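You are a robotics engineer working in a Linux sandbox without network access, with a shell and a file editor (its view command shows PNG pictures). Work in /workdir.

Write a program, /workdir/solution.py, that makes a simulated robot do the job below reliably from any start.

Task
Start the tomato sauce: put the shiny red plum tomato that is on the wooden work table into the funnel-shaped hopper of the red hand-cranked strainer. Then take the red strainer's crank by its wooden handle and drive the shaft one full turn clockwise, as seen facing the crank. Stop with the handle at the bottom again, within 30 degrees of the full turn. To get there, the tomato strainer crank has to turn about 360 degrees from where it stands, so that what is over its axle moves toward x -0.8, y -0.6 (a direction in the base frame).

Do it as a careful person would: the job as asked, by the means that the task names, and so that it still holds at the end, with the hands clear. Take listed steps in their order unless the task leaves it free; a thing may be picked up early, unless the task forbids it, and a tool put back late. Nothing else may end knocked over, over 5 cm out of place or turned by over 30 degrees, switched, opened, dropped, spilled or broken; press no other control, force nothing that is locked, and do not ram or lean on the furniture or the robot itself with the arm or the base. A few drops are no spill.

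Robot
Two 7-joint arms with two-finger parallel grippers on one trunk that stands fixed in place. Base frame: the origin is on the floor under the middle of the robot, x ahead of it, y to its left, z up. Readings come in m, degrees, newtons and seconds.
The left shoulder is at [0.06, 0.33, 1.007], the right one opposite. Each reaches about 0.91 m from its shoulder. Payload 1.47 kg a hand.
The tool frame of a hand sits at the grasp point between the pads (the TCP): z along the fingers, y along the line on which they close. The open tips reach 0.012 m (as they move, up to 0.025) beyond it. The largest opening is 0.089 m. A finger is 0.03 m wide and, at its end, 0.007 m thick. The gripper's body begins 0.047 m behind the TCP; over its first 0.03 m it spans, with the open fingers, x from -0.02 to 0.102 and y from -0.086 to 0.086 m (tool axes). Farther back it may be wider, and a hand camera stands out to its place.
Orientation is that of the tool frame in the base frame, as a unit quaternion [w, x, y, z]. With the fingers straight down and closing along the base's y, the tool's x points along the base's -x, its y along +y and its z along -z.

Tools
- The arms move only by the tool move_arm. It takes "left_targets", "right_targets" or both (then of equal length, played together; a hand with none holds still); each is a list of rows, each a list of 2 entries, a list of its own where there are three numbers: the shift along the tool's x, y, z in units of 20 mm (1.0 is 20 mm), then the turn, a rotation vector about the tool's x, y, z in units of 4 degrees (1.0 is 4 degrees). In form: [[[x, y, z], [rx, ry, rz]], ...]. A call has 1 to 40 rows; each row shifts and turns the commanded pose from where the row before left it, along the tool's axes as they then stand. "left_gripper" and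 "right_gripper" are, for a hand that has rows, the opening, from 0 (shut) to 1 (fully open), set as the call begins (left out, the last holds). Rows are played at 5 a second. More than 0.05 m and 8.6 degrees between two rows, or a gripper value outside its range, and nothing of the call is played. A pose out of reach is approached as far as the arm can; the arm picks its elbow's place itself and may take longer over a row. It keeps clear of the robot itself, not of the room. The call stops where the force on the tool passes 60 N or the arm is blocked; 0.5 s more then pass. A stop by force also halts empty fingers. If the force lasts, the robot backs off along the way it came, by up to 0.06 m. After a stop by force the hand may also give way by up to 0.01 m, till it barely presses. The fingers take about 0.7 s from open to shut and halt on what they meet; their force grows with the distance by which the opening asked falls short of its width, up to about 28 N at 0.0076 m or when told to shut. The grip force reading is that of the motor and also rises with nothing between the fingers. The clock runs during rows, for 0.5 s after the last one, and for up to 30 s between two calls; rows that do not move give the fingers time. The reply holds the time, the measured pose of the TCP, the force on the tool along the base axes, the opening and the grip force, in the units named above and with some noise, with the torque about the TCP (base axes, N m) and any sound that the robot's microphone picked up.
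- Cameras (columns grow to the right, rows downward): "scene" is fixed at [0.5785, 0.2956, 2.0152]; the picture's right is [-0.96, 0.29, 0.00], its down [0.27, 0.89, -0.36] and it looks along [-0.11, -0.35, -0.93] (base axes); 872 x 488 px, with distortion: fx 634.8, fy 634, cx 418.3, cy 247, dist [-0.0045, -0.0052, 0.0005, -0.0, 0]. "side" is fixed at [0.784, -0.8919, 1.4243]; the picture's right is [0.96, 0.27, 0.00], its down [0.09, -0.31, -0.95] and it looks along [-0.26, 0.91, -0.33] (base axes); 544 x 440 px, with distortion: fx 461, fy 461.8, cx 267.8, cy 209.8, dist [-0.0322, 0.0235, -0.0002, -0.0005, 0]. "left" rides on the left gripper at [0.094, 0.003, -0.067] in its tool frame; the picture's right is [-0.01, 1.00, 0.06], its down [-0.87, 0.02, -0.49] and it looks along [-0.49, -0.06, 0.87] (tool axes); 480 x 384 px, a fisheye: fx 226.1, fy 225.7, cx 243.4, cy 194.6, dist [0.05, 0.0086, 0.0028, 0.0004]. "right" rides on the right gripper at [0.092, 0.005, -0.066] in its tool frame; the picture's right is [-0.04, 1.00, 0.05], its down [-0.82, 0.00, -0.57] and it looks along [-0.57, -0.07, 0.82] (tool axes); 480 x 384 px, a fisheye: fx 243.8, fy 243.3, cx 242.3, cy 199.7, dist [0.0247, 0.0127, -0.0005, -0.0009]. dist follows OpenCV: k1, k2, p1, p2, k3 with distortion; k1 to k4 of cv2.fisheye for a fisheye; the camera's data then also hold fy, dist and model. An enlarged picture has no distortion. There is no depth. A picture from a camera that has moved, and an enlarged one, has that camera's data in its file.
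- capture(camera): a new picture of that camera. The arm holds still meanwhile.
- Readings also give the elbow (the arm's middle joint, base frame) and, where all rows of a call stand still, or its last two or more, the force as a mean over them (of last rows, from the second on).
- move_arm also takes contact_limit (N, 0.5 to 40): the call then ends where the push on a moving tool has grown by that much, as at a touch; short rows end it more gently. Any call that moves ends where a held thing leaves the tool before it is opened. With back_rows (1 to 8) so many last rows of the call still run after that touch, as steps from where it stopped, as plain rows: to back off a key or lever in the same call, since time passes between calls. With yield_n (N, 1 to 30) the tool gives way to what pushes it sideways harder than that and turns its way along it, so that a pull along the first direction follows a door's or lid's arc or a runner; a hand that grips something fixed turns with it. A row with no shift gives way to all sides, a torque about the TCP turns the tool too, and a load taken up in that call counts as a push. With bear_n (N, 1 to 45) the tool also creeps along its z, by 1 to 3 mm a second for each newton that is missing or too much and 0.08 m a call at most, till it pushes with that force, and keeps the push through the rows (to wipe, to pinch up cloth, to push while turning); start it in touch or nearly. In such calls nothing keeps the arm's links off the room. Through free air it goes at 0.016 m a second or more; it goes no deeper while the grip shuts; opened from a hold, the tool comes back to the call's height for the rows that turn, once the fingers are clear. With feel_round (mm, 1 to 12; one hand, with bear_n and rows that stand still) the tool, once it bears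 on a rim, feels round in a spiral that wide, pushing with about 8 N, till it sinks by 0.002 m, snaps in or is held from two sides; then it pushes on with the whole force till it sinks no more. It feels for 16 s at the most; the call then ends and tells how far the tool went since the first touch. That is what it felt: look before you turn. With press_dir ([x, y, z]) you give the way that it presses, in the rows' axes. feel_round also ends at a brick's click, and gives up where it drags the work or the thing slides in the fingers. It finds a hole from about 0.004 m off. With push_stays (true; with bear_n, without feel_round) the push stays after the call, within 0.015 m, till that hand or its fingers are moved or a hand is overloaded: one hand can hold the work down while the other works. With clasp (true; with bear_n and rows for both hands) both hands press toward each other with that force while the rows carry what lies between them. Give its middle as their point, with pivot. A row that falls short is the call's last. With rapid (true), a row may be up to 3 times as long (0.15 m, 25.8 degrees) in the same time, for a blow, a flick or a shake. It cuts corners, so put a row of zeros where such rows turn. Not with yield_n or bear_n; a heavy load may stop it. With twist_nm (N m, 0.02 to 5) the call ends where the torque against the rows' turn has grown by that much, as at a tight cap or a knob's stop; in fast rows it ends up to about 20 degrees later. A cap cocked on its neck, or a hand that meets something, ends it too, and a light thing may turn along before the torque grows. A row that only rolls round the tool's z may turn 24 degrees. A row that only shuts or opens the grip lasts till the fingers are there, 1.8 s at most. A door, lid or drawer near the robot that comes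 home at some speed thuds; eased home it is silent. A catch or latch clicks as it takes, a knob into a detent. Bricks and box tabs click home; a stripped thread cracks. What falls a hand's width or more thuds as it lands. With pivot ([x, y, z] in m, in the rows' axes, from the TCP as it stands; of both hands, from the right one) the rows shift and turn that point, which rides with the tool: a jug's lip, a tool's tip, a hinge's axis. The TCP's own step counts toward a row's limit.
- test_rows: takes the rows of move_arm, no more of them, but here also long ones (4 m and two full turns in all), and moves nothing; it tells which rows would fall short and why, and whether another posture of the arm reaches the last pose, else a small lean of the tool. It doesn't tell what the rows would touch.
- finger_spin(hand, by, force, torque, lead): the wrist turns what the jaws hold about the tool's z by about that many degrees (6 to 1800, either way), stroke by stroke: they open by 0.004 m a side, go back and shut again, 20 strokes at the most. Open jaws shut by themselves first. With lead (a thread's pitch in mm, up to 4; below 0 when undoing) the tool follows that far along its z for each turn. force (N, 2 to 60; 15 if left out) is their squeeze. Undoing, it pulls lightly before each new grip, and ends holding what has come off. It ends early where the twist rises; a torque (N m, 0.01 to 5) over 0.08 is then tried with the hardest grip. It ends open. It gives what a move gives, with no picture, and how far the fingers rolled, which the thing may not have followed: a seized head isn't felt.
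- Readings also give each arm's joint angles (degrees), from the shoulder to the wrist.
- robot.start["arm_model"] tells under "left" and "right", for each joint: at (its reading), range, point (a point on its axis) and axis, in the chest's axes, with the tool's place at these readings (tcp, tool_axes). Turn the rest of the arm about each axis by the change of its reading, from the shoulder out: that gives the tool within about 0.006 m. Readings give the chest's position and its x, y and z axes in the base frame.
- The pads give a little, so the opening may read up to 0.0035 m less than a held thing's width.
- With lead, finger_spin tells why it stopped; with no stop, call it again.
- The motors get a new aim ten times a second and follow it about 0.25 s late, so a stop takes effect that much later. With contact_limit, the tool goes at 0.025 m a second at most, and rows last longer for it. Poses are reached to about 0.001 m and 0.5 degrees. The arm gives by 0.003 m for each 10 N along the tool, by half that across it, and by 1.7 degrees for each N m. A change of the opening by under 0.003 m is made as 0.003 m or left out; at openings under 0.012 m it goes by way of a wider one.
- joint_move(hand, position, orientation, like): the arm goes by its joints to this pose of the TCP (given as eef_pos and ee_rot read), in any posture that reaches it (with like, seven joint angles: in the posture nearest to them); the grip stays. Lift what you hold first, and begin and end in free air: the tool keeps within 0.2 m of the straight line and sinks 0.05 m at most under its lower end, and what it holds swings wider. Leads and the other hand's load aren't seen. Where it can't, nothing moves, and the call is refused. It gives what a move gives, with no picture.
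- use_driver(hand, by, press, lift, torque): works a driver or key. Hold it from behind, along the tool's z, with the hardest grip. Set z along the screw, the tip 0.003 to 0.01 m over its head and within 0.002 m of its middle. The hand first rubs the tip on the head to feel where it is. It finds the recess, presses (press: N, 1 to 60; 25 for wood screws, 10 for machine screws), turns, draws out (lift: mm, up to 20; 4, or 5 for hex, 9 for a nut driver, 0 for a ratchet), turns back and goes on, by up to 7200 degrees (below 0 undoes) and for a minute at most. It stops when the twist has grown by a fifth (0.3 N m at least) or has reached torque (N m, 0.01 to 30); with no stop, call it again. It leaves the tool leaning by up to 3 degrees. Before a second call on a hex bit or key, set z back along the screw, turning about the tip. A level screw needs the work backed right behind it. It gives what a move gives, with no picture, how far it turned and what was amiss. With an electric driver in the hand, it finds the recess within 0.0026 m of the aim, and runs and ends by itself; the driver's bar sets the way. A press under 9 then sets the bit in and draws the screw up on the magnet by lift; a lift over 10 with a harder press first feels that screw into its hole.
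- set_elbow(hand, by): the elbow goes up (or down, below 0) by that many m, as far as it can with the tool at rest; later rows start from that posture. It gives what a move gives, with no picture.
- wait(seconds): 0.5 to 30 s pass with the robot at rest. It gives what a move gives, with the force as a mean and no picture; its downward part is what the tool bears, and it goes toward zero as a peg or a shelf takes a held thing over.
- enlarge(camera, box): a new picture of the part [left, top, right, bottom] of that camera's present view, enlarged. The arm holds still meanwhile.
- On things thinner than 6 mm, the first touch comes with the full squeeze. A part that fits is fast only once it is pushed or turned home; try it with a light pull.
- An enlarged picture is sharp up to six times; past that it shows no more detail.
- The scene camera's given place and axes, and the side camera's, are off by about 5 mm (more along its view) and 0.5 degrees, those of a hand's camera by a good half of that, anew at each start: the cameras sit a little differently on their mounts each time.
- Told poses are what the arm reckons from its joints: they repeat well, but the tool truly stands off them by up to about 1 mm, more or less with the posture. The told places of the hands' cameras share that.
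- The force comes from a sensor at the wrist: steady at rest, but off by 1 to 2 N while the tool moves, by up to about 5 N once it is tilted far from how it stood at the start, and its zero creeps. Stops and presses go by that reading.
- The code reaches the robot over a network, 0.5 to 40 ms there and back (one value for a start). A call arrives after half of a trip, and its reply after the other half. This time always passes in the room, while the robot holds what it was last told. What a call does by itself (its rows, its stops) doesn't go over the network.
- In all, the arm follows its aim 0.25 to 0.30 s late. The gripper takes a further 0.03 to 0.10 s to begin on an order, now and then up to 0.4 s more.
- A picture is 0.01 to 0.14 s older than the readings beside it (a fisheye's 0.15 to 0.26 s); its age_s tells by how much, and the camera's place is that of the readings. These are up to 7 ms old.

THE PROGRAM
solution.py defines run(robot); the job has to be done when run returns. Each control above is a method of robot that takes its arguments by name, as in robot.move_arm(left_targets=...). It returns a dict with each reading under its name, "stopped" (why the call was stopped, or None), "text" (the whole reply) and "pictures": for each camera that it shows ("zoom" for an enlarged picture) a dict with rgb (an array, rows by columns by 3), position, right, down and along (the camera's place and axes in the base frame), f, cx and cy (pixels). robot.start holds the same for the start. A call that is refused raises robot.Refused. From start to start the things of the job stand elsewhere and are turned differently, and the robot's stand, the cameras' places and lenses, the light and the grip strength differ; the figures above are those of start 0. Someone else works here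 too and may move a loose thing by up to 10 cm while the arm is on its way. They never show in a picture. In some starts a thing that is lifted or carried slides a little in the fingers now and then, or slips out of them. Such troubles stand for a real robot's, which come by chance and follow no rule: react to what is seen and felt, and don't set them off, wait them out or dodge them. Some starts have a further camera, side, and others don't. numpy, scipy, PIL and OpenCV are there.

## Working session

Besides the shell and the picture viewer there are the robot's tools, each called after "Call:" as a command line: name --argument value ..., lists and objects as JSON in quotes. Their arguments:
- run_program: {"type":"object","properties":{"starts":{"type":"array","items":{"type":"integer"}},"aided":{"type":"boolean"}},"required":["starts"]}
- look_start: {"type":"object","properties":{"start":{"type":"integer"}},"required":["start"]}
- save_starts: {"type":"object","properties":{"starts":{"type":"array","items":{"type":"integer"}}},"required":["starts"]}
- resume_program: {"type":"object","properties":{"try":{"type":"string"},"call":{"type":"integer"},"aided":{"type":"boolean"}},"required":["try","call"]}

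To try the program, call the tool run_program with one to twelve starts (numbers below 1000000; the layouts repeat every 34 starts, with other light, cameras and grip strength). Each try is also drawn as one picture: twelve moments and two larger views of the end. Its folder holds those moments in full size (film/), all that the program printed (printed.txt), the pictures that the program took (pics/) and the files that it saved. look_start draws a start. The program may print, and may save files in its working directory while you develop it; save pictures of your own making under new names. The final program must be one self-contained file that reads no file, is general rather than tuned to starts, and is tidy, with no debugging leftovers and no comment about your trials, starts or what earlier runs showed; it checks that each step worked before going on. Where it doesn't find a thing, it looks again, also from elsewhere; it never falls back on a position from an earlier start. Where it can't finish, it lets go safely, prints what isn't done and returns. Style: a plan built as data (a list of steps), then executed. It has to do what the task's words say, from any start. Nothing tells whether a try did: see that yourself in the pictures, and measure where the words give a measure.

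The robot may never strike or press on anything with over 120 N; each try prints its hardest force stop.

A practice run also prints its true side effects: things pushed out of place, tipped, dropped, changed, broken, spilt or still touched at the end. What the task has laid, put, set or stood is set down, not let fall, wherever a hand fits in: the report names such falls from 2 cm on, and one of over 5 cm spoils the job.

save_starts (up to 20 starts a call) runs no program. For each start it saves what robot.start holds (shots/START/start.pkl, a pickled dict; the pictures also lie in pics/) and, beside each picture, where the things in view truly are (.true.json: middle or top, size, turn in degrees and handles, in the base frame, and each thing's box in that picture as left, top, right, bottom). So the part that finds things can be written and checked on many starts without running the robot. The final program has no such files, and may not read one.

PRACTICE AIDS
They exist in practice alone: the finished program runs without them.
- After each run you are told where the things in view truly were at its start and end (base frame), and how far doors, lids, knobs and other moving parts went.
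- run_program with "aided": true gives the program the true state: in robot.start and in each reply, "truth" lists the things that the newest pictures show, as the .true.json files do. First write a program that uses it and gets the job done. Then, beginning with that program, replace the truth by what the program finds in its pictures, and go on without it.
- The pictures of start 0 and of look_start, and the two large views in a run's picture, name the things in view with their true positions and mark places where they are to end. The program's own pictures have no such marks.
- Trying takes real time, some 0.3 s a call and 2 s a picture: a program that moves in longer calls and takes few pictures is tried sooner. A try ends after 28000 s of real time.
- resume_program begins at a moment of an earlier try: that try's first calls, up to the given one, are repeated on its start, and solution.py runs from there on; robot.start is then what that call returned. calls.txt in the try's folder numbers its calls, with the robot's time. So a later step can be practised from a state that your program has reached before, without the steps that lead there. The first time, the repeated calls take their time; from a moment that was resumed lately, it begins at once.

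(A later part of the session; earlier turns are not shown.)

Call:
run_program --starts '[221,222,223,224,225,226,227,231,233,234,235,236]'

```text
start 221: the program ran to its end; ended at 19 s after 4 calls; force stops 0; side effects: none; picture: runs/017_start221/film.png
truly, at the start (base frame, m): plum tomato middle [0.883, -0.323, 0.884], turned -133.0 degrees; tomato strainer hopper top [0.515, 0.065, 1.068], turned 43.0 degrees; tomato strainer crank middle [0.446, 0.14, 0.95], turned to 0.0 degrees (shut 0.0, open 360.0)
truly, at the end (base frame, m): plum tomato middle [0.883, -0.323, 0.884], turned -133.0 degrees; tomato strainer hopper top [0.515, 0.065, 1.068], turned 43.0 degrees; tomato strainer crank middle [0.446, 0.14, 0.95], turned to 0.0 degrees (shut 0.0, open 360.0)
truly, parts that move: tomato strainer crank turns from 0 (shut) to 360 (open) degrees: 0 at the start, 0 to 0 on the way, 0 at the end
Could not reach over the tomato: it found no way there; nothing moved
Could not reach over the tomato: it found no way there; nothing moved
Could not reach over the tomato: it found no way there; nothing moved
Could not reach over the tomato: it found no way there; nothing moved
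Not done: reach over the tomato; measure the tomato; choose a grip; roll the tomato off the tray's wall; grip the tomato; carry the tomato to the hopper; set the tomato down in the hopper; see the tomato lie in the hopper; find the handle; reach for the handle; put the fingers round the handle; turn the crank once; leave the handle at the bottom; take the hands away.

start 222: the program ran to its end; ended at 153 s after 85 calls; force stops 0; side effects: none; picture: runs/017_start222/film.png
truly, at the start (base frame, m): plum tomato middle [0.745, -0.113, 0.885], turned -134.0 degrees; tomato strainer hopper top [0.477, 0.13, 1.071], turned 47.0 degrees; tomato strainer crank middle [0.402, 0.199, 0.953], turned to 0.0 degrees (shut 0.0, open 360.0)
truly, at the end (base frame, m): plum tomato middle [0.485, 0.132, 1.089], turned -39.0 degrees; tomato strainer hopper top [0.477, 0.13, 1.071], turned 47.0 degrees; tomato strainer crank middle [0.403, 0.201, 0.953], turned to 361.2 degrees (shut 0.0, open 360.0)
truly, parts that move: tomato strainer crank turns from 0 (shut) to 360 (open) degrees: 0 at the start, -0.3 to 361.2 on the way, 361.2 at the end; nutcracker lever turns from 0 (shut) to 85 (open) degrees: -0 at the start, -0 to -0 on the way, -0 at the end
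The tomato is in the hopper and the crank has made one full turn.

start 223: the program crashed; ended at 12 s after 7 calls; force stops 0; side effects: none; picture: runs/017_start223/film.png
truly, at the start (base frame, m): plum tomato middle [0.542, -0.547, 0.875], turned -175.0 degrees; tomato strainer hopper top [0.478, -0.187, 1.061], turned 7.0 degrees; tomato strainer crank middle [0.466, -0.086, 0.942], turned to 0.0 degrees (shut 0.0, open 360.0)
truly, at the end (base frame, m): plum tomato middle [0.542, -0.547, 0.875], turned -175.0 degrees; tomato strainer hopper top [0.478, -0.187, 1.061], turned 7.0 degrees; tomato strainer crank middle [0.466, -0.086, 0.942], turned to 0.0 degrees (shut 0.0, open 360.0); tomato dish middle [0.478, -0.567, 0.869], turned -172.0 degrees; sauce bowl middle [0.477, -0.372, 0.898], turned -36.0 degrees; walnut middle [0.783, -0.536, 0.872], turned 172.0 degrees; walnut middle [0.788, -0.498, 0.872], turned 172.0 degrees; walnut middle [0.821, -0.542, 0.872], turned 172.0 degrees; nut dish middle [0.823, -0.522, 0.866], turned 172.0 degrees; walnut middle [0.826, -0.503, 0.872], turned 172.0 degrees; walnut middle [0.858, -0.547, 0.872], turned 172.0 degrees; walnut middle [0.864, -0.508, 0.872], turned 172.0 degrees
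truly, parts that move: tomato strainer crank turns from 0 (shut) to 360 (open) degrees: 0 at the start, 0 to 0 on the way, 0 at the end; nutcracker lever turns from 0 (shut) to 85 (open) degrees: -0 at the start, -0 to -0 on the way, -0 at the end
Traceback (most recent call last):
  File "solution.py", line 1454, in run
    try: _run(robot)
         ~~~~^^^^^^^
  File "solution.py", line 1403, in run
    following = actions[at](job)
  File "solution.py", line 1445, in g
    if n in('reach_tomato','choose_grip') and job.plan: R=job.plan['grip'][1];o='cost %.2f tilt %d off %d width %.4f local %s'%(job.plan['cost'],np.arccos(-R[2,2])/DEG,np.arcsin(abs(R[:,1]@heading(job.tomato[3])))/DEG,job.plan['width'],(job.tomato[:3]-job.plan['grip'][0])@R)
                                                          ~~~~~~~~^^^^^^^^
KeyError: 'grip'

start 224: the program ran to its end; ended at 153 s after 85 calls; force stops 0; side effects: none; picture: runs/017_start224/film.png
truly, at the start (base frame, m): plum tomato middle [0.778, -0.098, 0.874], turned -126.0 degrees; tomato strainer hopper top [0.484, 0.147, 1.06], turned 47.0 degrees; tomato strainer crank middle [0.409, 0.216, 0.942], turned to 0.0 degrees (shut 0.0, open 360.0)
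truly, at the end (base frame, m): plum tomato middle [0.488, 0.153, 1.079], turned -59.0 degrees; tomato strainer hopper top [0.484, 0.147, 1.06], turned 47.0 degrees; tomato strainer crank middle [0.412, 0.219, 0.942], turned to 363.1 degrees (shut 0.0, open 360.0)
truly, parts that move: tomato strainer crank turns from 0 (shut) to 360 (open) degrees: 0 at the start, 0 to 363.1 on the way, 363.1 at the end; nutcracker lever turns from 0 (shut) to 85 (open) degrees: -0 at the start, -0 to -0 on the way, -0 at the end
The tomato is in the hopper and the crank has made one full turn.

start 225: the program ran to its end; ended at 147 s after 85 calls; force stops 0; side effects: none; picture: runs/017_start225/film.png
truly, at the start (base frame, m): plum tomato middle [0.748, -0.312, 0.884], turned -139.0 degrees; tomato strainer hopper top [0.438, -0.011, 1.068], turned 38.0 degrees; tomato strainer crank middle [0.375, 0.069, 0.95], turned to 0.0 degrees (shut 0.0, open 360.0)
truly, at the end (base frame, m): plum tomato middle [0.438, -0.012, 1.087], turned -141.0 degrees; tomato strainer hopper top [0.438, -0.011, 1.068], turned 38.0 degrees; tomato strainer crank middle [0.378, 0.071, 0.95], turned to 362.5 degrees (shut 0.0, open 360.0)
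truly, parts that move: tomato strainer crank turns from 0 (shut) to 360 (open) degrees: 0 at the start, 0 to 362.5 on the way, 362.5 at the end; nutcracker lever turns from 0 (shut) to 85 (open) degrees: -0 at the start, -0 to -0 on the way, -0 at the end
The tomato is in the hopper and the crank has made one full turn.

start 226: the program crashed; ended at 15 s after 8 calls; force stops 0; side effects: none; picture: runs/017_start226/film.png
truly, at the start (base frame, m): plum tomato middle [0.745, -0.385, 0.875], turned -141.0 degrees; tomato strainer hopper top [0.399, 0.026, 1.06], turned 39.0 degrees; tomato strainer crank middle [0.334, 0.105, 0.942], turned to 0.0 degrees (shut 0.0, open 360.0)
truly, at the end (base frame, m): plum tomato middle [0.745, -0.385, 0.875], turned -141.0 degrees; tomato strainer hopper top [0.399, 0.026, 1.06], turned 39.0 degrees; tomato strainer crank middle [0.334, 0.105, 0.942], turned to 0.0 degrees (shut 0.0, open 360.0); tomato dish middle [0.702, -0.41, 0.868], turned -142.0 degrees; walnut middle [0.879, -0.294, 0.871], turned -114.0 degrees; walnut middle [0.917, -0.31, 0.871], turned -114.0 degrees; walnut middle [0.895, -0.258, 0.871], turned -114.0 degrees; nut dish middle [0.914, -0.266, 0.865], turned -114.0 degrees; walnut middle [0.933, -0.275, 0.871], turned -114.0 degrees; walnut middle [0.911, -0.222, 0.871], turned -114.0 degrees; walnut middle [0.948, -0.239, 0.871], turned -114.0 degrees; nutcracker lever middle [0.661, 0.179, 1.023], turned to -0.0 degrees (shut 0.0, open 85.0); sauce bowl middle [0.484, -0.07, 0.896], turned 30.0 degrees
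truly, parts that move: tomato strainer crank turns from 0 (shut) to 360 (open) degrees: 0 at the start, 0 to 0 on the way, 0 at the end; nutcracker lever turns from 0 (shut) to 85 (open) degrees: -0 at the start, -0 to -0 on the way, -0 at the end
Traceback (most recent call last):
  File "solution.py", line 1454, in run
    try: _run(robot)
         ~~~~^^^^^^^
  File "solution.py", line 1403, in run
    following = actions[at](job)
  File "solution.py", line 1445, in g
    if n in('reach_tomato','choose_grip') and job.plan: R=job.plan['grip'][1];o='cost %.2f tilt %d off %d width %.4f local %s'%(job.plan['cost'],np.arccos(-R[2,2])/DEG,np.arcsin(abs(R[:,1]@heading(job.tomato[3])))/DEG,job.plan['width'],(job.tomato[:3]-job.plan['grip'][0])@R)
                                                          ~~~~~~~~^^^^^^^^
KeyError: 'grip'

start 227: the program ran to its end; ended at 146 s after 84 calls; force stops 0; side effects: none; picture: runs/017_start227/film.png
truly, at the start (base frame, m): plum tomato middle [0.845, -0.33, 0.881], turned -125.0 degrees; tomato strainer hopper top [0.401, 0.039, 1.066], turned 51.0 degrees; tomato strainer crank middle [0.321, 0.102, 0.948], turned to 0.0 degrees (shut 0.0, open 360.0)
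truly, at the end (base frame, m): plum tomato middle [0.395, 0.038, 1.084], turned -109.0 degrees; tomato strainer hopper top [0.401, 0.039, 1.066], turned 51.0 degrees; tomato strainer crank middle [0.322, 0.104, 0.948], turned to 361.2 degrees (shut 0.0, open 360.0)
truly, parts that move: tomato strainer crank turns from 0 (shut) to 360 (open) degrees: 0 at the start, -0.6 to 361.2 on the way, 361.2 at the end; nutcracker lever turns from 0 (shut) to 85 (open) degrees: -0 at the start, -0 to -0 on the way, -0 at the end
The tomato is in the hopper and the crank has made one full turn.

start 231: the program crashed; ended at 13 s after 7 calls; force stops 0; side effects: none; picture: runs/017_start231/film.png
truly, at the start (base frame, m): plum tomato middle [0.722, -0.251, 0.88], turned -144.0 degrees; tomato strainer hopper top [0.495, 0.042, 1.066], turned 38.0 degrees; tomato strainer crank middle [0.432, 0.123, 0.948], turned to 0.0 degrees (shut 0.0, open 360.0)
truly, at the end (base frame, m): plum tomato middle [0.722, -0.251, 0.88], turned -144.0 degrees; tomato strainer hopper top [0.495, 0.042, 1.066], turned 38.0 degrees; tomato strainer crank middle [0.432, 0.123, 0.948], turned to 0.0 degrees (shut 0.0, open 360.0); tomato dish middle [0.673, -0.278, 0.874], turned -141.0 degrees; sauce bowl middle [0.563, -0.089, 0.904], turned 71.0 degrees; walnut middle [0.846, -0.092, 0.877], turned 178.0 degrees; walnut middle [0.885, -0.093, 0.877], turned 178.0 degrees; walnut middle [0.847, -0.05, 0.877], turned 178.0 degrees; nut dish middle [0.885, -0.072, 0.872], turned 178.0 degrees; walnut middle [0.923, -0.094, 0.877], turned 178.0 degrees; walnut middle [0.886, -0.052, 0.877], turned 178.0 degrees; walnut middle [0.925, -0.053, 0.877], turned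 178.0 degrees
truly, parts that move: tomato strainer crank turns from 0 (shut) to 360 (open) degrees: 0 at the start, 0 to 0 on the way, 0 at the end; nutcracker lever turns from 0 (shut) to 85 (open) degrees: -0 at the start, -0 to -0 on the way, -0 at the end
Traceback (most recent call last):
  File "solution.py", line 1454, in run
    try: _run(robot)
         ~~~~^^^^^^^
  File "solution.py", line 1403, in run
    following = actions[at](job)
  File "solution.py", line 1445, in g
    if n in('reach_tomato','choose_grip') and job.plan: R=job.plan['grip'][1];o='cost %.2f tilt %d off %d width %.4f local %s'%(job.plan['cost'],np.arccos(-R[2,2])/DEG,np.arcsin(abs(R[:,1]@heading(job.tomato[3])))/DEG,job.plan['width'],(job.tomato[:3]-job.plan['grip'][0])@R)
                                                          ~~~~~~~~^^^^^^^^
KeyError: 'grip'

start 233: the program crashed; ended at 12 s after 7 calls; force stops 0; side effects: none; picture: runs/017_start233/film.png
truly, at the start (base frame, m): plum tomato middle [0.389, -0.855, 0.891], turned 178.0 degrees; tomato strainer hopper top [0.407, -0.297, 1.077], turned -5.0 degrees; tomato strainer crank middle [0.416, -0.195, 0.959], turned to 0.0 degrees (shut 0.0, open 360.0)
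truly, at the end (base frame, m): plum tomato middle [0.389, -0.855, 0.891], turned 178.0 degrees; tomato strainer hopper top [0.407, -0.297, 1.077], turned -5.0 degrees; tomato strainer crank middle [0.416, -0.195, 0.959], turned to 0.0 degrees (shut 0.0, open 360.0); tomato dish middle [0.329, -0.87, 0.887], turned 174.0 degrees; walnut middle [0.576, -0.84, 0.889], turned 117.0 degrees; walnut middle [0.594, -0.875, 0.889], turned 117.0 degrees; walnut middle [0.611, -0.91, 0.889], turned 117.0 degrees; walnut middle [0.613, -0.822, 0.889], turned 117.0 degrees; nut dish middle [0.612, -0.866, 0.883], turned 117.0 degrees; walnut middle [0.631, -0.857, 0.889], turned 117.0 degrees; walnut middle [0.649, -0.892, 0.889], turned 117.0 degrees; sauce bowl middle [0.359, -0.527, 0.914], turned -24.0 degrees
truly, parts that move: tomato strainer crank turns from 0 (shut) to 360 (open) degrees: 0 at the start, 0 to 0 on the way, 0 at the end
Traceback (most recent call last):
  File "solution.py", line 1454, in run
    try: _run(robot)
         ~~~~^^^^^^^
  File "solution.py", line 1403, in run
    following = actions[at](job)
  File "solution.py", line 1445, in g
    if n in('reach_tomato','choose_grip') and job.plan: R=job.plan['grip'][1];o='cost %.2f tilt %d off %d width %.4f local %s'%(job.plan['cost'],np.arccos(-R[2,2])/DEG,np.arcsin(abs(R[:,1]@heading(job.tomato[3])))/DEG,job.plan['width'],(job.tomato[:3]-job.plan['grip'][0])@R)
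                                                          ~~~~~~~~^^^^^^^^
KeyError: 'grip'

start 234: the program crashed; ended at 14 s after 7 calls; force stops 0; side effects: none; picture: runs/017_start234/film.png
truly, at the start (base frame, m): plum tomato middle [0.422, -0.872, 0.88], turned 176.0 degrees; tomato strainer hopper top [0.432, -0.292, 1.065], turned -1.0 degrees; tomato strainer crank middle [0.435, -0.189, 0.947], turned to 0.0 degrees (shut 0.0, open 360.0)
truly, at the end (base frame, m): plum tomato middle [0.422, -0.872, 0.88], turned 176.0 degrees; tomato strainer hopper top [0.432, -0.292, 1.065], turned -1.0 degrees; tomato strainer crank middle [0.435, -0.189, 0.947], turned to 0.0 degrees (shut 0.0, open 360.0); tomato dish middle [0.366, -0.888, 0.872], turned 178.0 degrees; walnut middle [0.625, -0.841, 0.875], turned -174.0 degrees; walnut middle [0.629, -0.88, 0.875], turned -174.0 degrees; walnut middle [0.665, -0.836, 0.875], turned -174.0 degrees; walnut middle [0.669, -0.876, 0.875], turned -174.0 degrees; nut dish middle [0.667, -0.856, 0.87], turned -174.0 degrees; walnut middle [0.704, -0.832, 0.875], turned -174.0 degrees; walnut middle [0.709, -0.872, 0.875], turned -174.0 degrees
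truly, parts that move: tomato strainer crank turns from 0 (shut) to 360 (open) degrees: 0 at the start, 0 to 0 on the way, 0 at the end
Traceback (most recent call last):
  File "solution.py", line 1454, in run
    try: _run(robot)
         ~~~~^^^^^^^
  File "solution.py", line 1403, in run
    following = actions[at](job)
  File "solution.py", line 1445, in g
    if n in('reach_tomato','choose_grip') and job.plan: R=job.plan['grip'][1];o='cost %.2f tilt %d off %d width %.4f local %s'%(job.plan['cost'],np.arccos(-R[2,2])/DEG,np.arcsin(abs(R[:,1]@heading(job.tomato[3])))/DEG,job.plan['width'],(job.tomato[:3]-job.plan['grip'][0])@R)
                                                          ~~~~~~~~^^^^^^^^
KeyError: 'grip'

start 235: the program crashed; ended at 15 s after 7 calls; force stops 0; side effects: none; picture: runs/017_start235/film.png
truly, at the start (base frame, m): plum tomato middle [0.844, -0.23, 0.887], turned -135.0 degrees; tomato strainer hopper top [0.531, 0.11, 1.074], turned 44.0 degrees; tomato strainer crank middle [0.46, 0.184, 0.956], turned to 0.0 degrees (shut 0.0, open 360.0)
truly, at the end (base frame, m): plum tomato middle [0.844, -0.23, 0.887], turned -135.0 degrees; tomato strainer hopper top [0.531, 0.11, 1.074], turned 44.0 degrees; tomato strainer crank middle [0.46, 0.184, 0.956], turned to 0.0 degrees (shut 0.0, open 360.0); tomato dish middle [0.819, -0.27, 0.882], turned -135.0 degrees; sauce bowl middle [0.592, -0.003, 0.913], turned 64.0 degrees; walnut middle [1.096, -0.088, 0.886], turned -150.0 degrees; walnut middle [1.076, -0.053, 0.886], turned -150.0 degrees; walnut middle [1.13, -0.068, 0.886], turned -150.0 degrees; walnut middle [1.111, -0.034, 0.886], turned -150.0 degrees; nut dish middle [1.12, -0.051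, 0.88], turned -150.0 degrees; walnut middle [1.164, -0.049, 0.886], turned -150.0 degrees; walnut middle [1.145, -0.014, 0.886], turned -150.0 degrees
truly, parts that move: tomato strainer crank turns from 0 (shut) to 360 (open) degrees: 0 at the start, 0 to 0 on the way, 0 at the end
Traceback (most recent call last):
  File "solution.py", line 1454, in run
    try: _run(robot)
         ~~~~^^^^^^^
  File "solution.py", line 1403, in run
    following = actions[at](job)
  File "solution.py", line 1445, in g
    if n in('reach_tomato','choose_grip') and job.plan: R=job.plan['grip'][1];o='cost %.2f tilt %d off %d width %.4f local %s'%(job.plan['cost'],np.arccos(-R[2,2])/DEG,np.arcsin(abs(R[:,1]@heading(job.tomato[3])))/DEG,job.plan['width'],(job.tomato[:3]-job.plan['grip'][0])@R)
                                                          ~~~~~~~~^^^^^^^^
KeyError: 'grip'

start 236: the program ran to its end; ended at 147 s after 84 calls; force stops 0; side effects: none; picture: runs/017_start236/film.png
truly, at the start (base frame, m): plum tomato middle [0.353, -0.891, 0.877], turned 174.0 degrees; tomato strainer hopper top [0.42, -0.296, 1.065], turned -4.0 degrees; tomato strainer crank middle [0.427, -0.194, 0.946], turned to 0.0 degrees (shut 0.0, open 360.0)
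truly, at the end (base frame, m): plum tomato middle [0.419, -0.297, 1.083], turned -174.0 degrees; tomato strainer hopper top [0.42, -0.296, 1.065], turned -4.0 degrees; tomato strainer crank middle [0.427, -0.194, 0.946], turned to 360.1 degrees (shut 0.0, open 360.0)
truly, parts that move: tomato strainer crank turns from 0 (shut) to 360 (open) degrees: 0 at the start, -0.4 to 360.1 on the way, 360.1 at the end; nutcracker lever turns from 0 (shut) to 85 (open) degrees: -0 at the start, -0 to -0 on the way, -0 at the end
The tomato is in the hopper and the crank has made one full turn.
```

```bash
cd /workdir && ls && wc -l src/*.py probe*.py && cat probe1.py probe2.py mk.sh && cat src/p1.py
```

```text
a.txt
b.txt
calib.py
dev.py
e1.py
e2.py
e3.py
e4.py
e5.py
e6.py
ed.py
fits.pkl
lib0.py
mk.sh
mont.py
pics
probe1.py
probe2.py
probe3.py
probe4.py
runs
shots
solution.py
src
st.py
start0
summ.py
t1.py
t10.py
t11.py
t12.py
t13.py
t14.py
t15.py
t16.py
t17.py
t2.py
t3.py
t4.py
t5.py
t6.py
t7.py
t8.py
t9.py
tr.py
  232 src/p1.py
  288 src/p2.py
  164 src/p3.py
  273 src/p4.py
  146 src/p5.py
  310 src/p6.py
   22 probe1.py
   22 probe2.py
   15 probe3.py
   10 probe4.py
 1482 total
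import pickle, time, builtins
def print(*a):
    with open('trace.txt','a') as f: builtins.print(*a,file=f)
    if not str(a[0]).startswith(('   #','>>','<<')): builtins.print(*a)
class Spy:
    def __init__(s,r): s.r=r; s.start=r.start; s.Refused=r.Refused; s.n=0; s.last=r.start; s.shots=[]; s.truth=r.start.get('truth')
    def __getattr__(s,name):
        def call(**k):
            s.n+=1
            try: r=getattr(s.r,name)(**k)
            except s.r.Refused as e: print('   #',s.n,name,'REFUSED',e); raise
            h=k.get('hand') or ('left' if 'left_targets' in k else 'right')
            if name in('capture','enlarge'):
                s.truth=r.get('truth'); s.shots.append((s.n,k['camera'],list(r['pictures'].values())[0],{a:b for a,b in s.last.items() if a!='pictures'},s.truth))
                print('   #',s.n,name,k['camera'],[{a:t[a] for a in('centre','yaw','tilt','now') if a in t} for t in s.truth or [] if t['name'] in('plum tomato','tomato strainer crank','tomato dish')] or '')
            elif h+'_eef_pos' in r:
                s.last=r
                if name=='wait': return r
                print('   #',s.n,name[:5],h[0],r['t'],r[h+'_eef_pos'],'F',r[h+'_ft_force'],'o',r[h+'_opening'],r[h+'_grip_force'],'q',[int(x) for x in r[h+'_joint angles']],{a:round(b*(WIDEST if 'grip' in a else 1),4) for a,b in k.items() if isinstance(b,(int,float))} or '',(r['stopped'] or '')[:110])
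            else: print('   #',s.n,name,r['text'][:200])
            return r
        return call
_run=run;_init=Job.__init__;JOB=[]
def __i(s,r): _init(s,r);JOB.append(s)
Job.__init__=__i
def _wrap(f):
    def g(job):
        t=time.process_time();print('>>',f.__name__)
        res=f(job);n=f.__name__;o=''
        if n in('find_strainer','set_tomato_down','enclose_handle','find_handle','leave_handle'): o=job.strainer.state
        if n in('find_tomato','measure_tomato') and job.tomato is not None: o=(job.tomato,job.tray)
        if n in('reach_tomato','choose_grip') and job.plan: R=job.plan['grip'][1];o='cost %.2f tilt %d off %d width %.4f local %s'%(job.plan['cost'],np.arccos(-R[2,2])/DEG,np.arcsin(abs(R[:,1]@heading(job.tomato[3])))/DEG,job.plan['width'],(job.tomato[:3]-job.plan['grip'][0])@R)
        if n=='reach_handle': o='cost %.2f'%job.plan['cost']
        print('<< %.1fs'%(time.process_time()-t),o)
        return _w.get(res,res)
    return g
_w={f:_wrap(f) for _,f,_ in PLAN};PLAN=[(n,_w[f],_w[b]) for n,f,b in PLAN]
def run(robot):
    np.set_printoptions(suppress=True,linewidth=200,precision=4)
    robot=Spy(robot)
    try: _run(robot)
    finally:
        job=JOB[-1]
        pickle.dump(dict(start=robot.start,shots=robot.shots,S=job.strainer and job.strainer.state,mounts=job.mounts),open('log.pkl','wb'))
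cd /workdir; cat src/p*.py probe1.py probe2.py > solution.py; python -c "import solution"
"""Put the plum tomato into the strainer's hopper, then turn its crank once, clockwise.

Lengths are in metres and angles in radians unless a name says otherwise.
The job is the list PLAN at the end of this file; run() executes it.
"""
import itertools

import cv2
import numpy as np
from scipy import ndimage
from scipy.optimize import least_squares
from scipy.spatial.transform import Rotation

HANDS = ("left", "right")
EX, EY, UP = np.eye(3)
DEG = np.pi / 180
WIDEST = 0.0888


class Failed(Exception):
    """A step could not be done; the message says why."""


# ---------------------------------------------------------------- geometry

def norm(v):
    return np.linalg.norm(v, axis=-1)


def unit(v):
    return v / norm(v)[..., None]


def turn(axis, angle):
    """Rotation matrices about one unit axis, for any array of angles."""
    k = np.cross(np.eye(3), axis)
    angle = np.asarray(angle, float)[..., None, None]
    return np.eye(3) + np.sin(angle) * k + (1 - np.cos(angle)) * (k @ k)


def to_rotvec(rot):
    return Rotation.from_matrix(rot.reshape(-1, 3, 3)).as_rotvec().reshape(rot.shape[:-1])


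def from_rotvec(vec):
    return Rotation.from_rotvec(vec.reshape(-1, 3)).as_matrix().reshape(vec.shape + (3,))


def inverse(rot):
    return np.swapaxes(rot, -1, -2)


def apply(rot, vec):
    return (rot @ vec[..., None])[..., 0]


def heading(angle):
    angle = np.asarray(angle, float)
    return np.stack([np.cos(angle), np.sin(angle), 0 * angle], -1)


def grid(*values):
    return np.array(list(itertools.product(*values)), float)


def rings(axis, *sections, centre=(0, 0, 0), count=24):
    """Points on circles about a coordinate axis; each section is (place along it, radius)."""
    circle = np.roll(heading(np.arange(count) * 2 * np.pi / count), axis + 1, -1)
    return np.vstack([radius * circle + at * np.eye(3)[axis] for at, radius in sections]) + centre


def blend(poses, counts):
    """A path through (position, rotation) pairs, batches allowed, with so many steps to each."""
    batch = np.broadcast_shapes(*[pos.shape[:-1] for pos, _ in poses], *[rot.shape[:-2] for _, rot in poses])
    places, rots = [], []
    for (pos0, rot0), (pos1, rot1), count in zip(poses, poses[1:], counts):
        twist = to_rotvec(inverse(rot0) @ rot1)
        for share in np.arange(1, count + 1) / count:
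            places.append(np.broadcast_to(pos0 + share * (pos1 - pos0), batch + (3,)))
            rots.append(np.broadcast_to(rot0 @ from_rotvec(share * twist), batch + (3, 3)))
    return np.stack(places, -2), np.stack(rots, -3)


def outline(corners, eye, spacing=0.005):
    """Points in order along the silhouette of a convex body, as seen from eye."""
    sight = corners - eye
    along = unit(unit(sight).mean(0))
    side = unit(np.cross(along, np.eye(3)[np.argmin(np.abs(along))]))
    flat = sight @ np.column_stack([side, np.cross(along, side)]) / (sight @ along)[:, None]
    loop = corners[cv2.convexHull(np.float32(1000 * flat), returnPoints=False).ravel()]
    loop = np.vstack([loop, loop[:1]])
    way = np.r_[0, np.cumsum(norm(np.diff(loop, axis=0)))]
    at = np.arange(0, way[-1], spacing)
    return np.column_stack([np.interp(at, way, loop[:, i]) for i in range(3)])


# ---------------------------------------------------------------- the robot's shape

def hand_parts(opening):
    """The gripper as convex point sets in the tool frame; the camera comes last."""
    half = opening / 2
    tip = np.sqrt(0.055 ** 2 - (half - 0.007) ** 2) - 0.030
    link = np.linspace([half + 0.018, tip - 0.042], [0.056 + 0.7 * half, tip - 0.078], 6)
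    link = np.vstack([link, [[0.05, -0.092], [0.045, -0.05]]])
    finger = [grid([-0.015, 0, 0.015], [half, half + 0.007], tip - np.linspace(0, 0.04, 4)),
              np.array([[x, half + 0.007 + up / 4, tip - up] for x, up in grid([-0.01, 0.01], np.linspace(0, 0.04, 7))]),
              grid([-0.014, 0.014], [half + 0.002, half + 0.02], [tip - 0.07, tip - 0.043]),
              np.array([[x, y, z] for x in (-0.007, 0.007) for y, z in link])]
    palm = np.linspace(grid([-0.022, 0.029], np.linspace(-0.048, 0.048, 4), [-0.049]),
                       grid([-0.038, 0.038], np.linspace(-0.040, 0.040, 4), [-0.16]), 4)
    return finger + [part * [1, -1, 1] for part in finger] + [
        palm.reshape(-1, 3),
        grid([-0.058, -0.03], [-0.017, 0.017], [-0.123, -0.103, -0.083]),
        np.vstack([grid([0.076, 0.108], [-0.014, 0.018], [-0.1, -0.067]), [[0.045, 0, -0.125]]])]


HAND_BALLS = np.array([[0, -0.035, 0.003, 0.022], [0, 0.035, 0.003, 0.022], [0, 0, 0.008, 0.024],
                       [0, -0.06, -0.055, 0.024], [0, 0.06, -0.055, 0.024], [0, 0, -0.085, 0.05],
                       [0, 0, -0.135, 0.05], [-0.04, 0, -0.103, 0.03], [0.092, 0, -0.085, 0.026]])


def hand_balls(pos, rot):
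    return pos[..., None, :] + HAND_BALLS[:, :3] @ inverse(rot)


class Arm:
    """Kinematics of one arm; every method takes batches of joint angles."""

    def __init__(self, start, hand):
        model = start["arm_model"][hand]
        chest, axes = np.array(start["chest position"]), np.array(start["chest axes"])
        self.home = np.radians(model["at"])
        self.low, self.high = np.radians(model["range"]).T
        self.points = chest + np.array(model["point"]) @ axes
        self.axes = unit(np.array(model["axis"]) @ axes)
        self.tcp = chest + np.array(model["tcp"]) @ axes
        self.tool = from_rotvec(to_rotvec((np.array(model["tool_axes"]) @ axes).T))
        self.shoulder, _, upper, elbow, wrist, _, flange = self.points
        fore = wrist + self.axes[4] * ((elbow - wrist) @ self.axes[4])
        out2, out4, out6 = self.axes[[1, 3, 5]] * (1 if hand == "left" else -1)
        back = -self.tool[:, 2]
        up, forth = unit(upper - self.shoulder), unit(wrist - fore)
        rods = [(0, self.shoulder - 0.2 * UP, self.shoulder, 0.056, 3),
                (1, self.shoulder - 0.07 * out2, self.shoulder + 0.11 * up - 0.07 * out2, 0.055, 3),
                (2, self.shoulder + 0.12 * up, self.shoulder + 0.22 * up, 0.052, 3),
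                (3, elbow, elbow + 0.07 * out4, 0.054, 2),
                (3, (elbow + fore) / 2 + 0.04 * forth + 0.07 * out4, fore + 0.1 * forth + 0.065 * out4, 0.052, 2),
                (3, fore + 0.11 * forth, fore + 0.19 * forth, 0.05, 2),
                (4, fore + 0.24 * forth + 0.035 * out6, wrist + 0.05 * out6, 0.048, 3),
                (5, wrist, flange + 0.097 * back, 0.048, 2),
                (5, flange + 0.02 * back, flange + 0.06 * back, 0.045, 2)]
        self.balls = [(link, np.linspace(a, b, n)) for link, a, b, _, n in rods]
        self.radii = np.concatenate([[radius] * n for *_, radius, n in rods])

    def links(self, q):
        rot, shift, frames = np.eye(3), np.zeros(3), []
        for i in range(7):
            step = turn(self.axes[i], q[..., i] - self.home[i])
            shift = shift + apply(rot, self.points[i] - step @ self.points[i])
            rot = rot @ step
            frames.append((rot, shift))
        return frames

    def pose(self, q):
        rot, shift = self.links(q)[-1]
        return rot @ self.tcp + shift, rot @ self.tool

    def body(self, q):
        """Centres of the balls that cover the links."""
        frames = self.links(q)
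        return np.concatenate([balls @ inverse(frames[i][0]) + frames[i][1][..., None, :]
                               for i, balls in self.balls], -2)

    def bulk(self, q):
        """Balls (centre, radius) that cover the links and the hand in all given postures."""
        centres = np.concatenate([self.body(q), hand_balls(*self.pose(q))], -2).reshape(-1, 3)
        return np.column_stack([centres, np.resize(np.r_[self.radii, HAND_BALLS[:, 3]], len(centres))])

    def solve(self, q, pos, rot, rounds=40):
        """Reach poses with the least joint motion; gives the angles and whether they get there."""
        for _ in range(rounds):
            frames = self.links(q)
            axes = np.stack([r @ a for (r, _), a in zip(frames, self.axes)], -2)
            points = np.stack([r @ p + s for (r, s), p in zip(frames, self.points)], -2)
            tcp = frames[-1][0] @ self.tcp + frames[-1][1]
            twist = to_rotvec(rot @ inverse(frames[-1][0] @ self.tool))
            error = np.concatenate([pos - tcp, 0.3 * twist], -1)
            rows = np.concatenate([np.cross(axes, tcp[..., None, :] - points), 0.3 * axes], -1)
            step = (rows @ np.linalg.solve(inverse(rows) @ rows + 1e-4 * np.eye(6), error[..., None]))[..., 0]
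            step /= np.maximum(1, np.abs(step).max(-1, keepdims=True) / 0.3)
            q = np.clip(q + step, self.low, self.high)
        return q, norm(error) < 0.002

    def postures(self, pos, rot, present):
        """Ways to reach each pose, with the elbow in several places: pose indices and joint angles."""
        bearing = np.arctan2(*(pos - self.shoulder)[:, 1::-1].T) * np.sign(self.axes[0, 2])
        seeds = [np.tile(present, (len(pos), 1))]
        for swing in (-70, -35, 0, 35, 70):
            seed = np.radians([swing, 20, -swing, 80, 0, 60, 0]) + bearing[:, None] * np.eye(7)[0]
            roll = inverse(self.pose(seed)[1]) @ rot
            seed[:, 6] = (np.arctan2(roll[:, 1, 0] - roll[:, 0, 1], roll[:, 0, 0] + roll[:, 1, 1])
                          * np.sign(self.axes[6] @ self.tool[:, 2]))
            seeds.append(seed)
        index = np.tile(np.arange(len(pos)), len(seeds))
        q, there = self.solve(np.vstack(seeds), pos[index], rot[index], 25)
        there &= self.slack(q) > 2 * DEG
        return index[there], q[there]

    def follow(self, q, pos, rot):
        """Joint angles along paths (step on the axis before the last of pos), and which are kept to."""
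        track, kept = [], True
        for i in range(pos.shape[-2]):
            q, there = self.solve(q, pos[..., i, :], rot[..., i, :, :], 4)
            track.append(q)
            kept = kept & there
        return np.stack(track, -2), kept

    def slack(self, q):
        """The least angle left to a joint's end, to a folded elbow or to a stretched one."""
        ends = np.minimum(q - self.low, self.high - q).min(-1)
        return np.minimum(ends, np.minimum(q[..., 3] - 28 * DEG, 174 * DEG - q[..., 3]))


def read_pose(reply, hand):
    w, x, y, z = reply[hand + "_ee_rot"]
    return np.array(reply[hand + "_eef_pos"], float), Rotation.from_quat([x, y, z, w]).as_matrix()


def read_joints(reply, hand):
    return np.radians(reply[hand + "_joint angles"])
```

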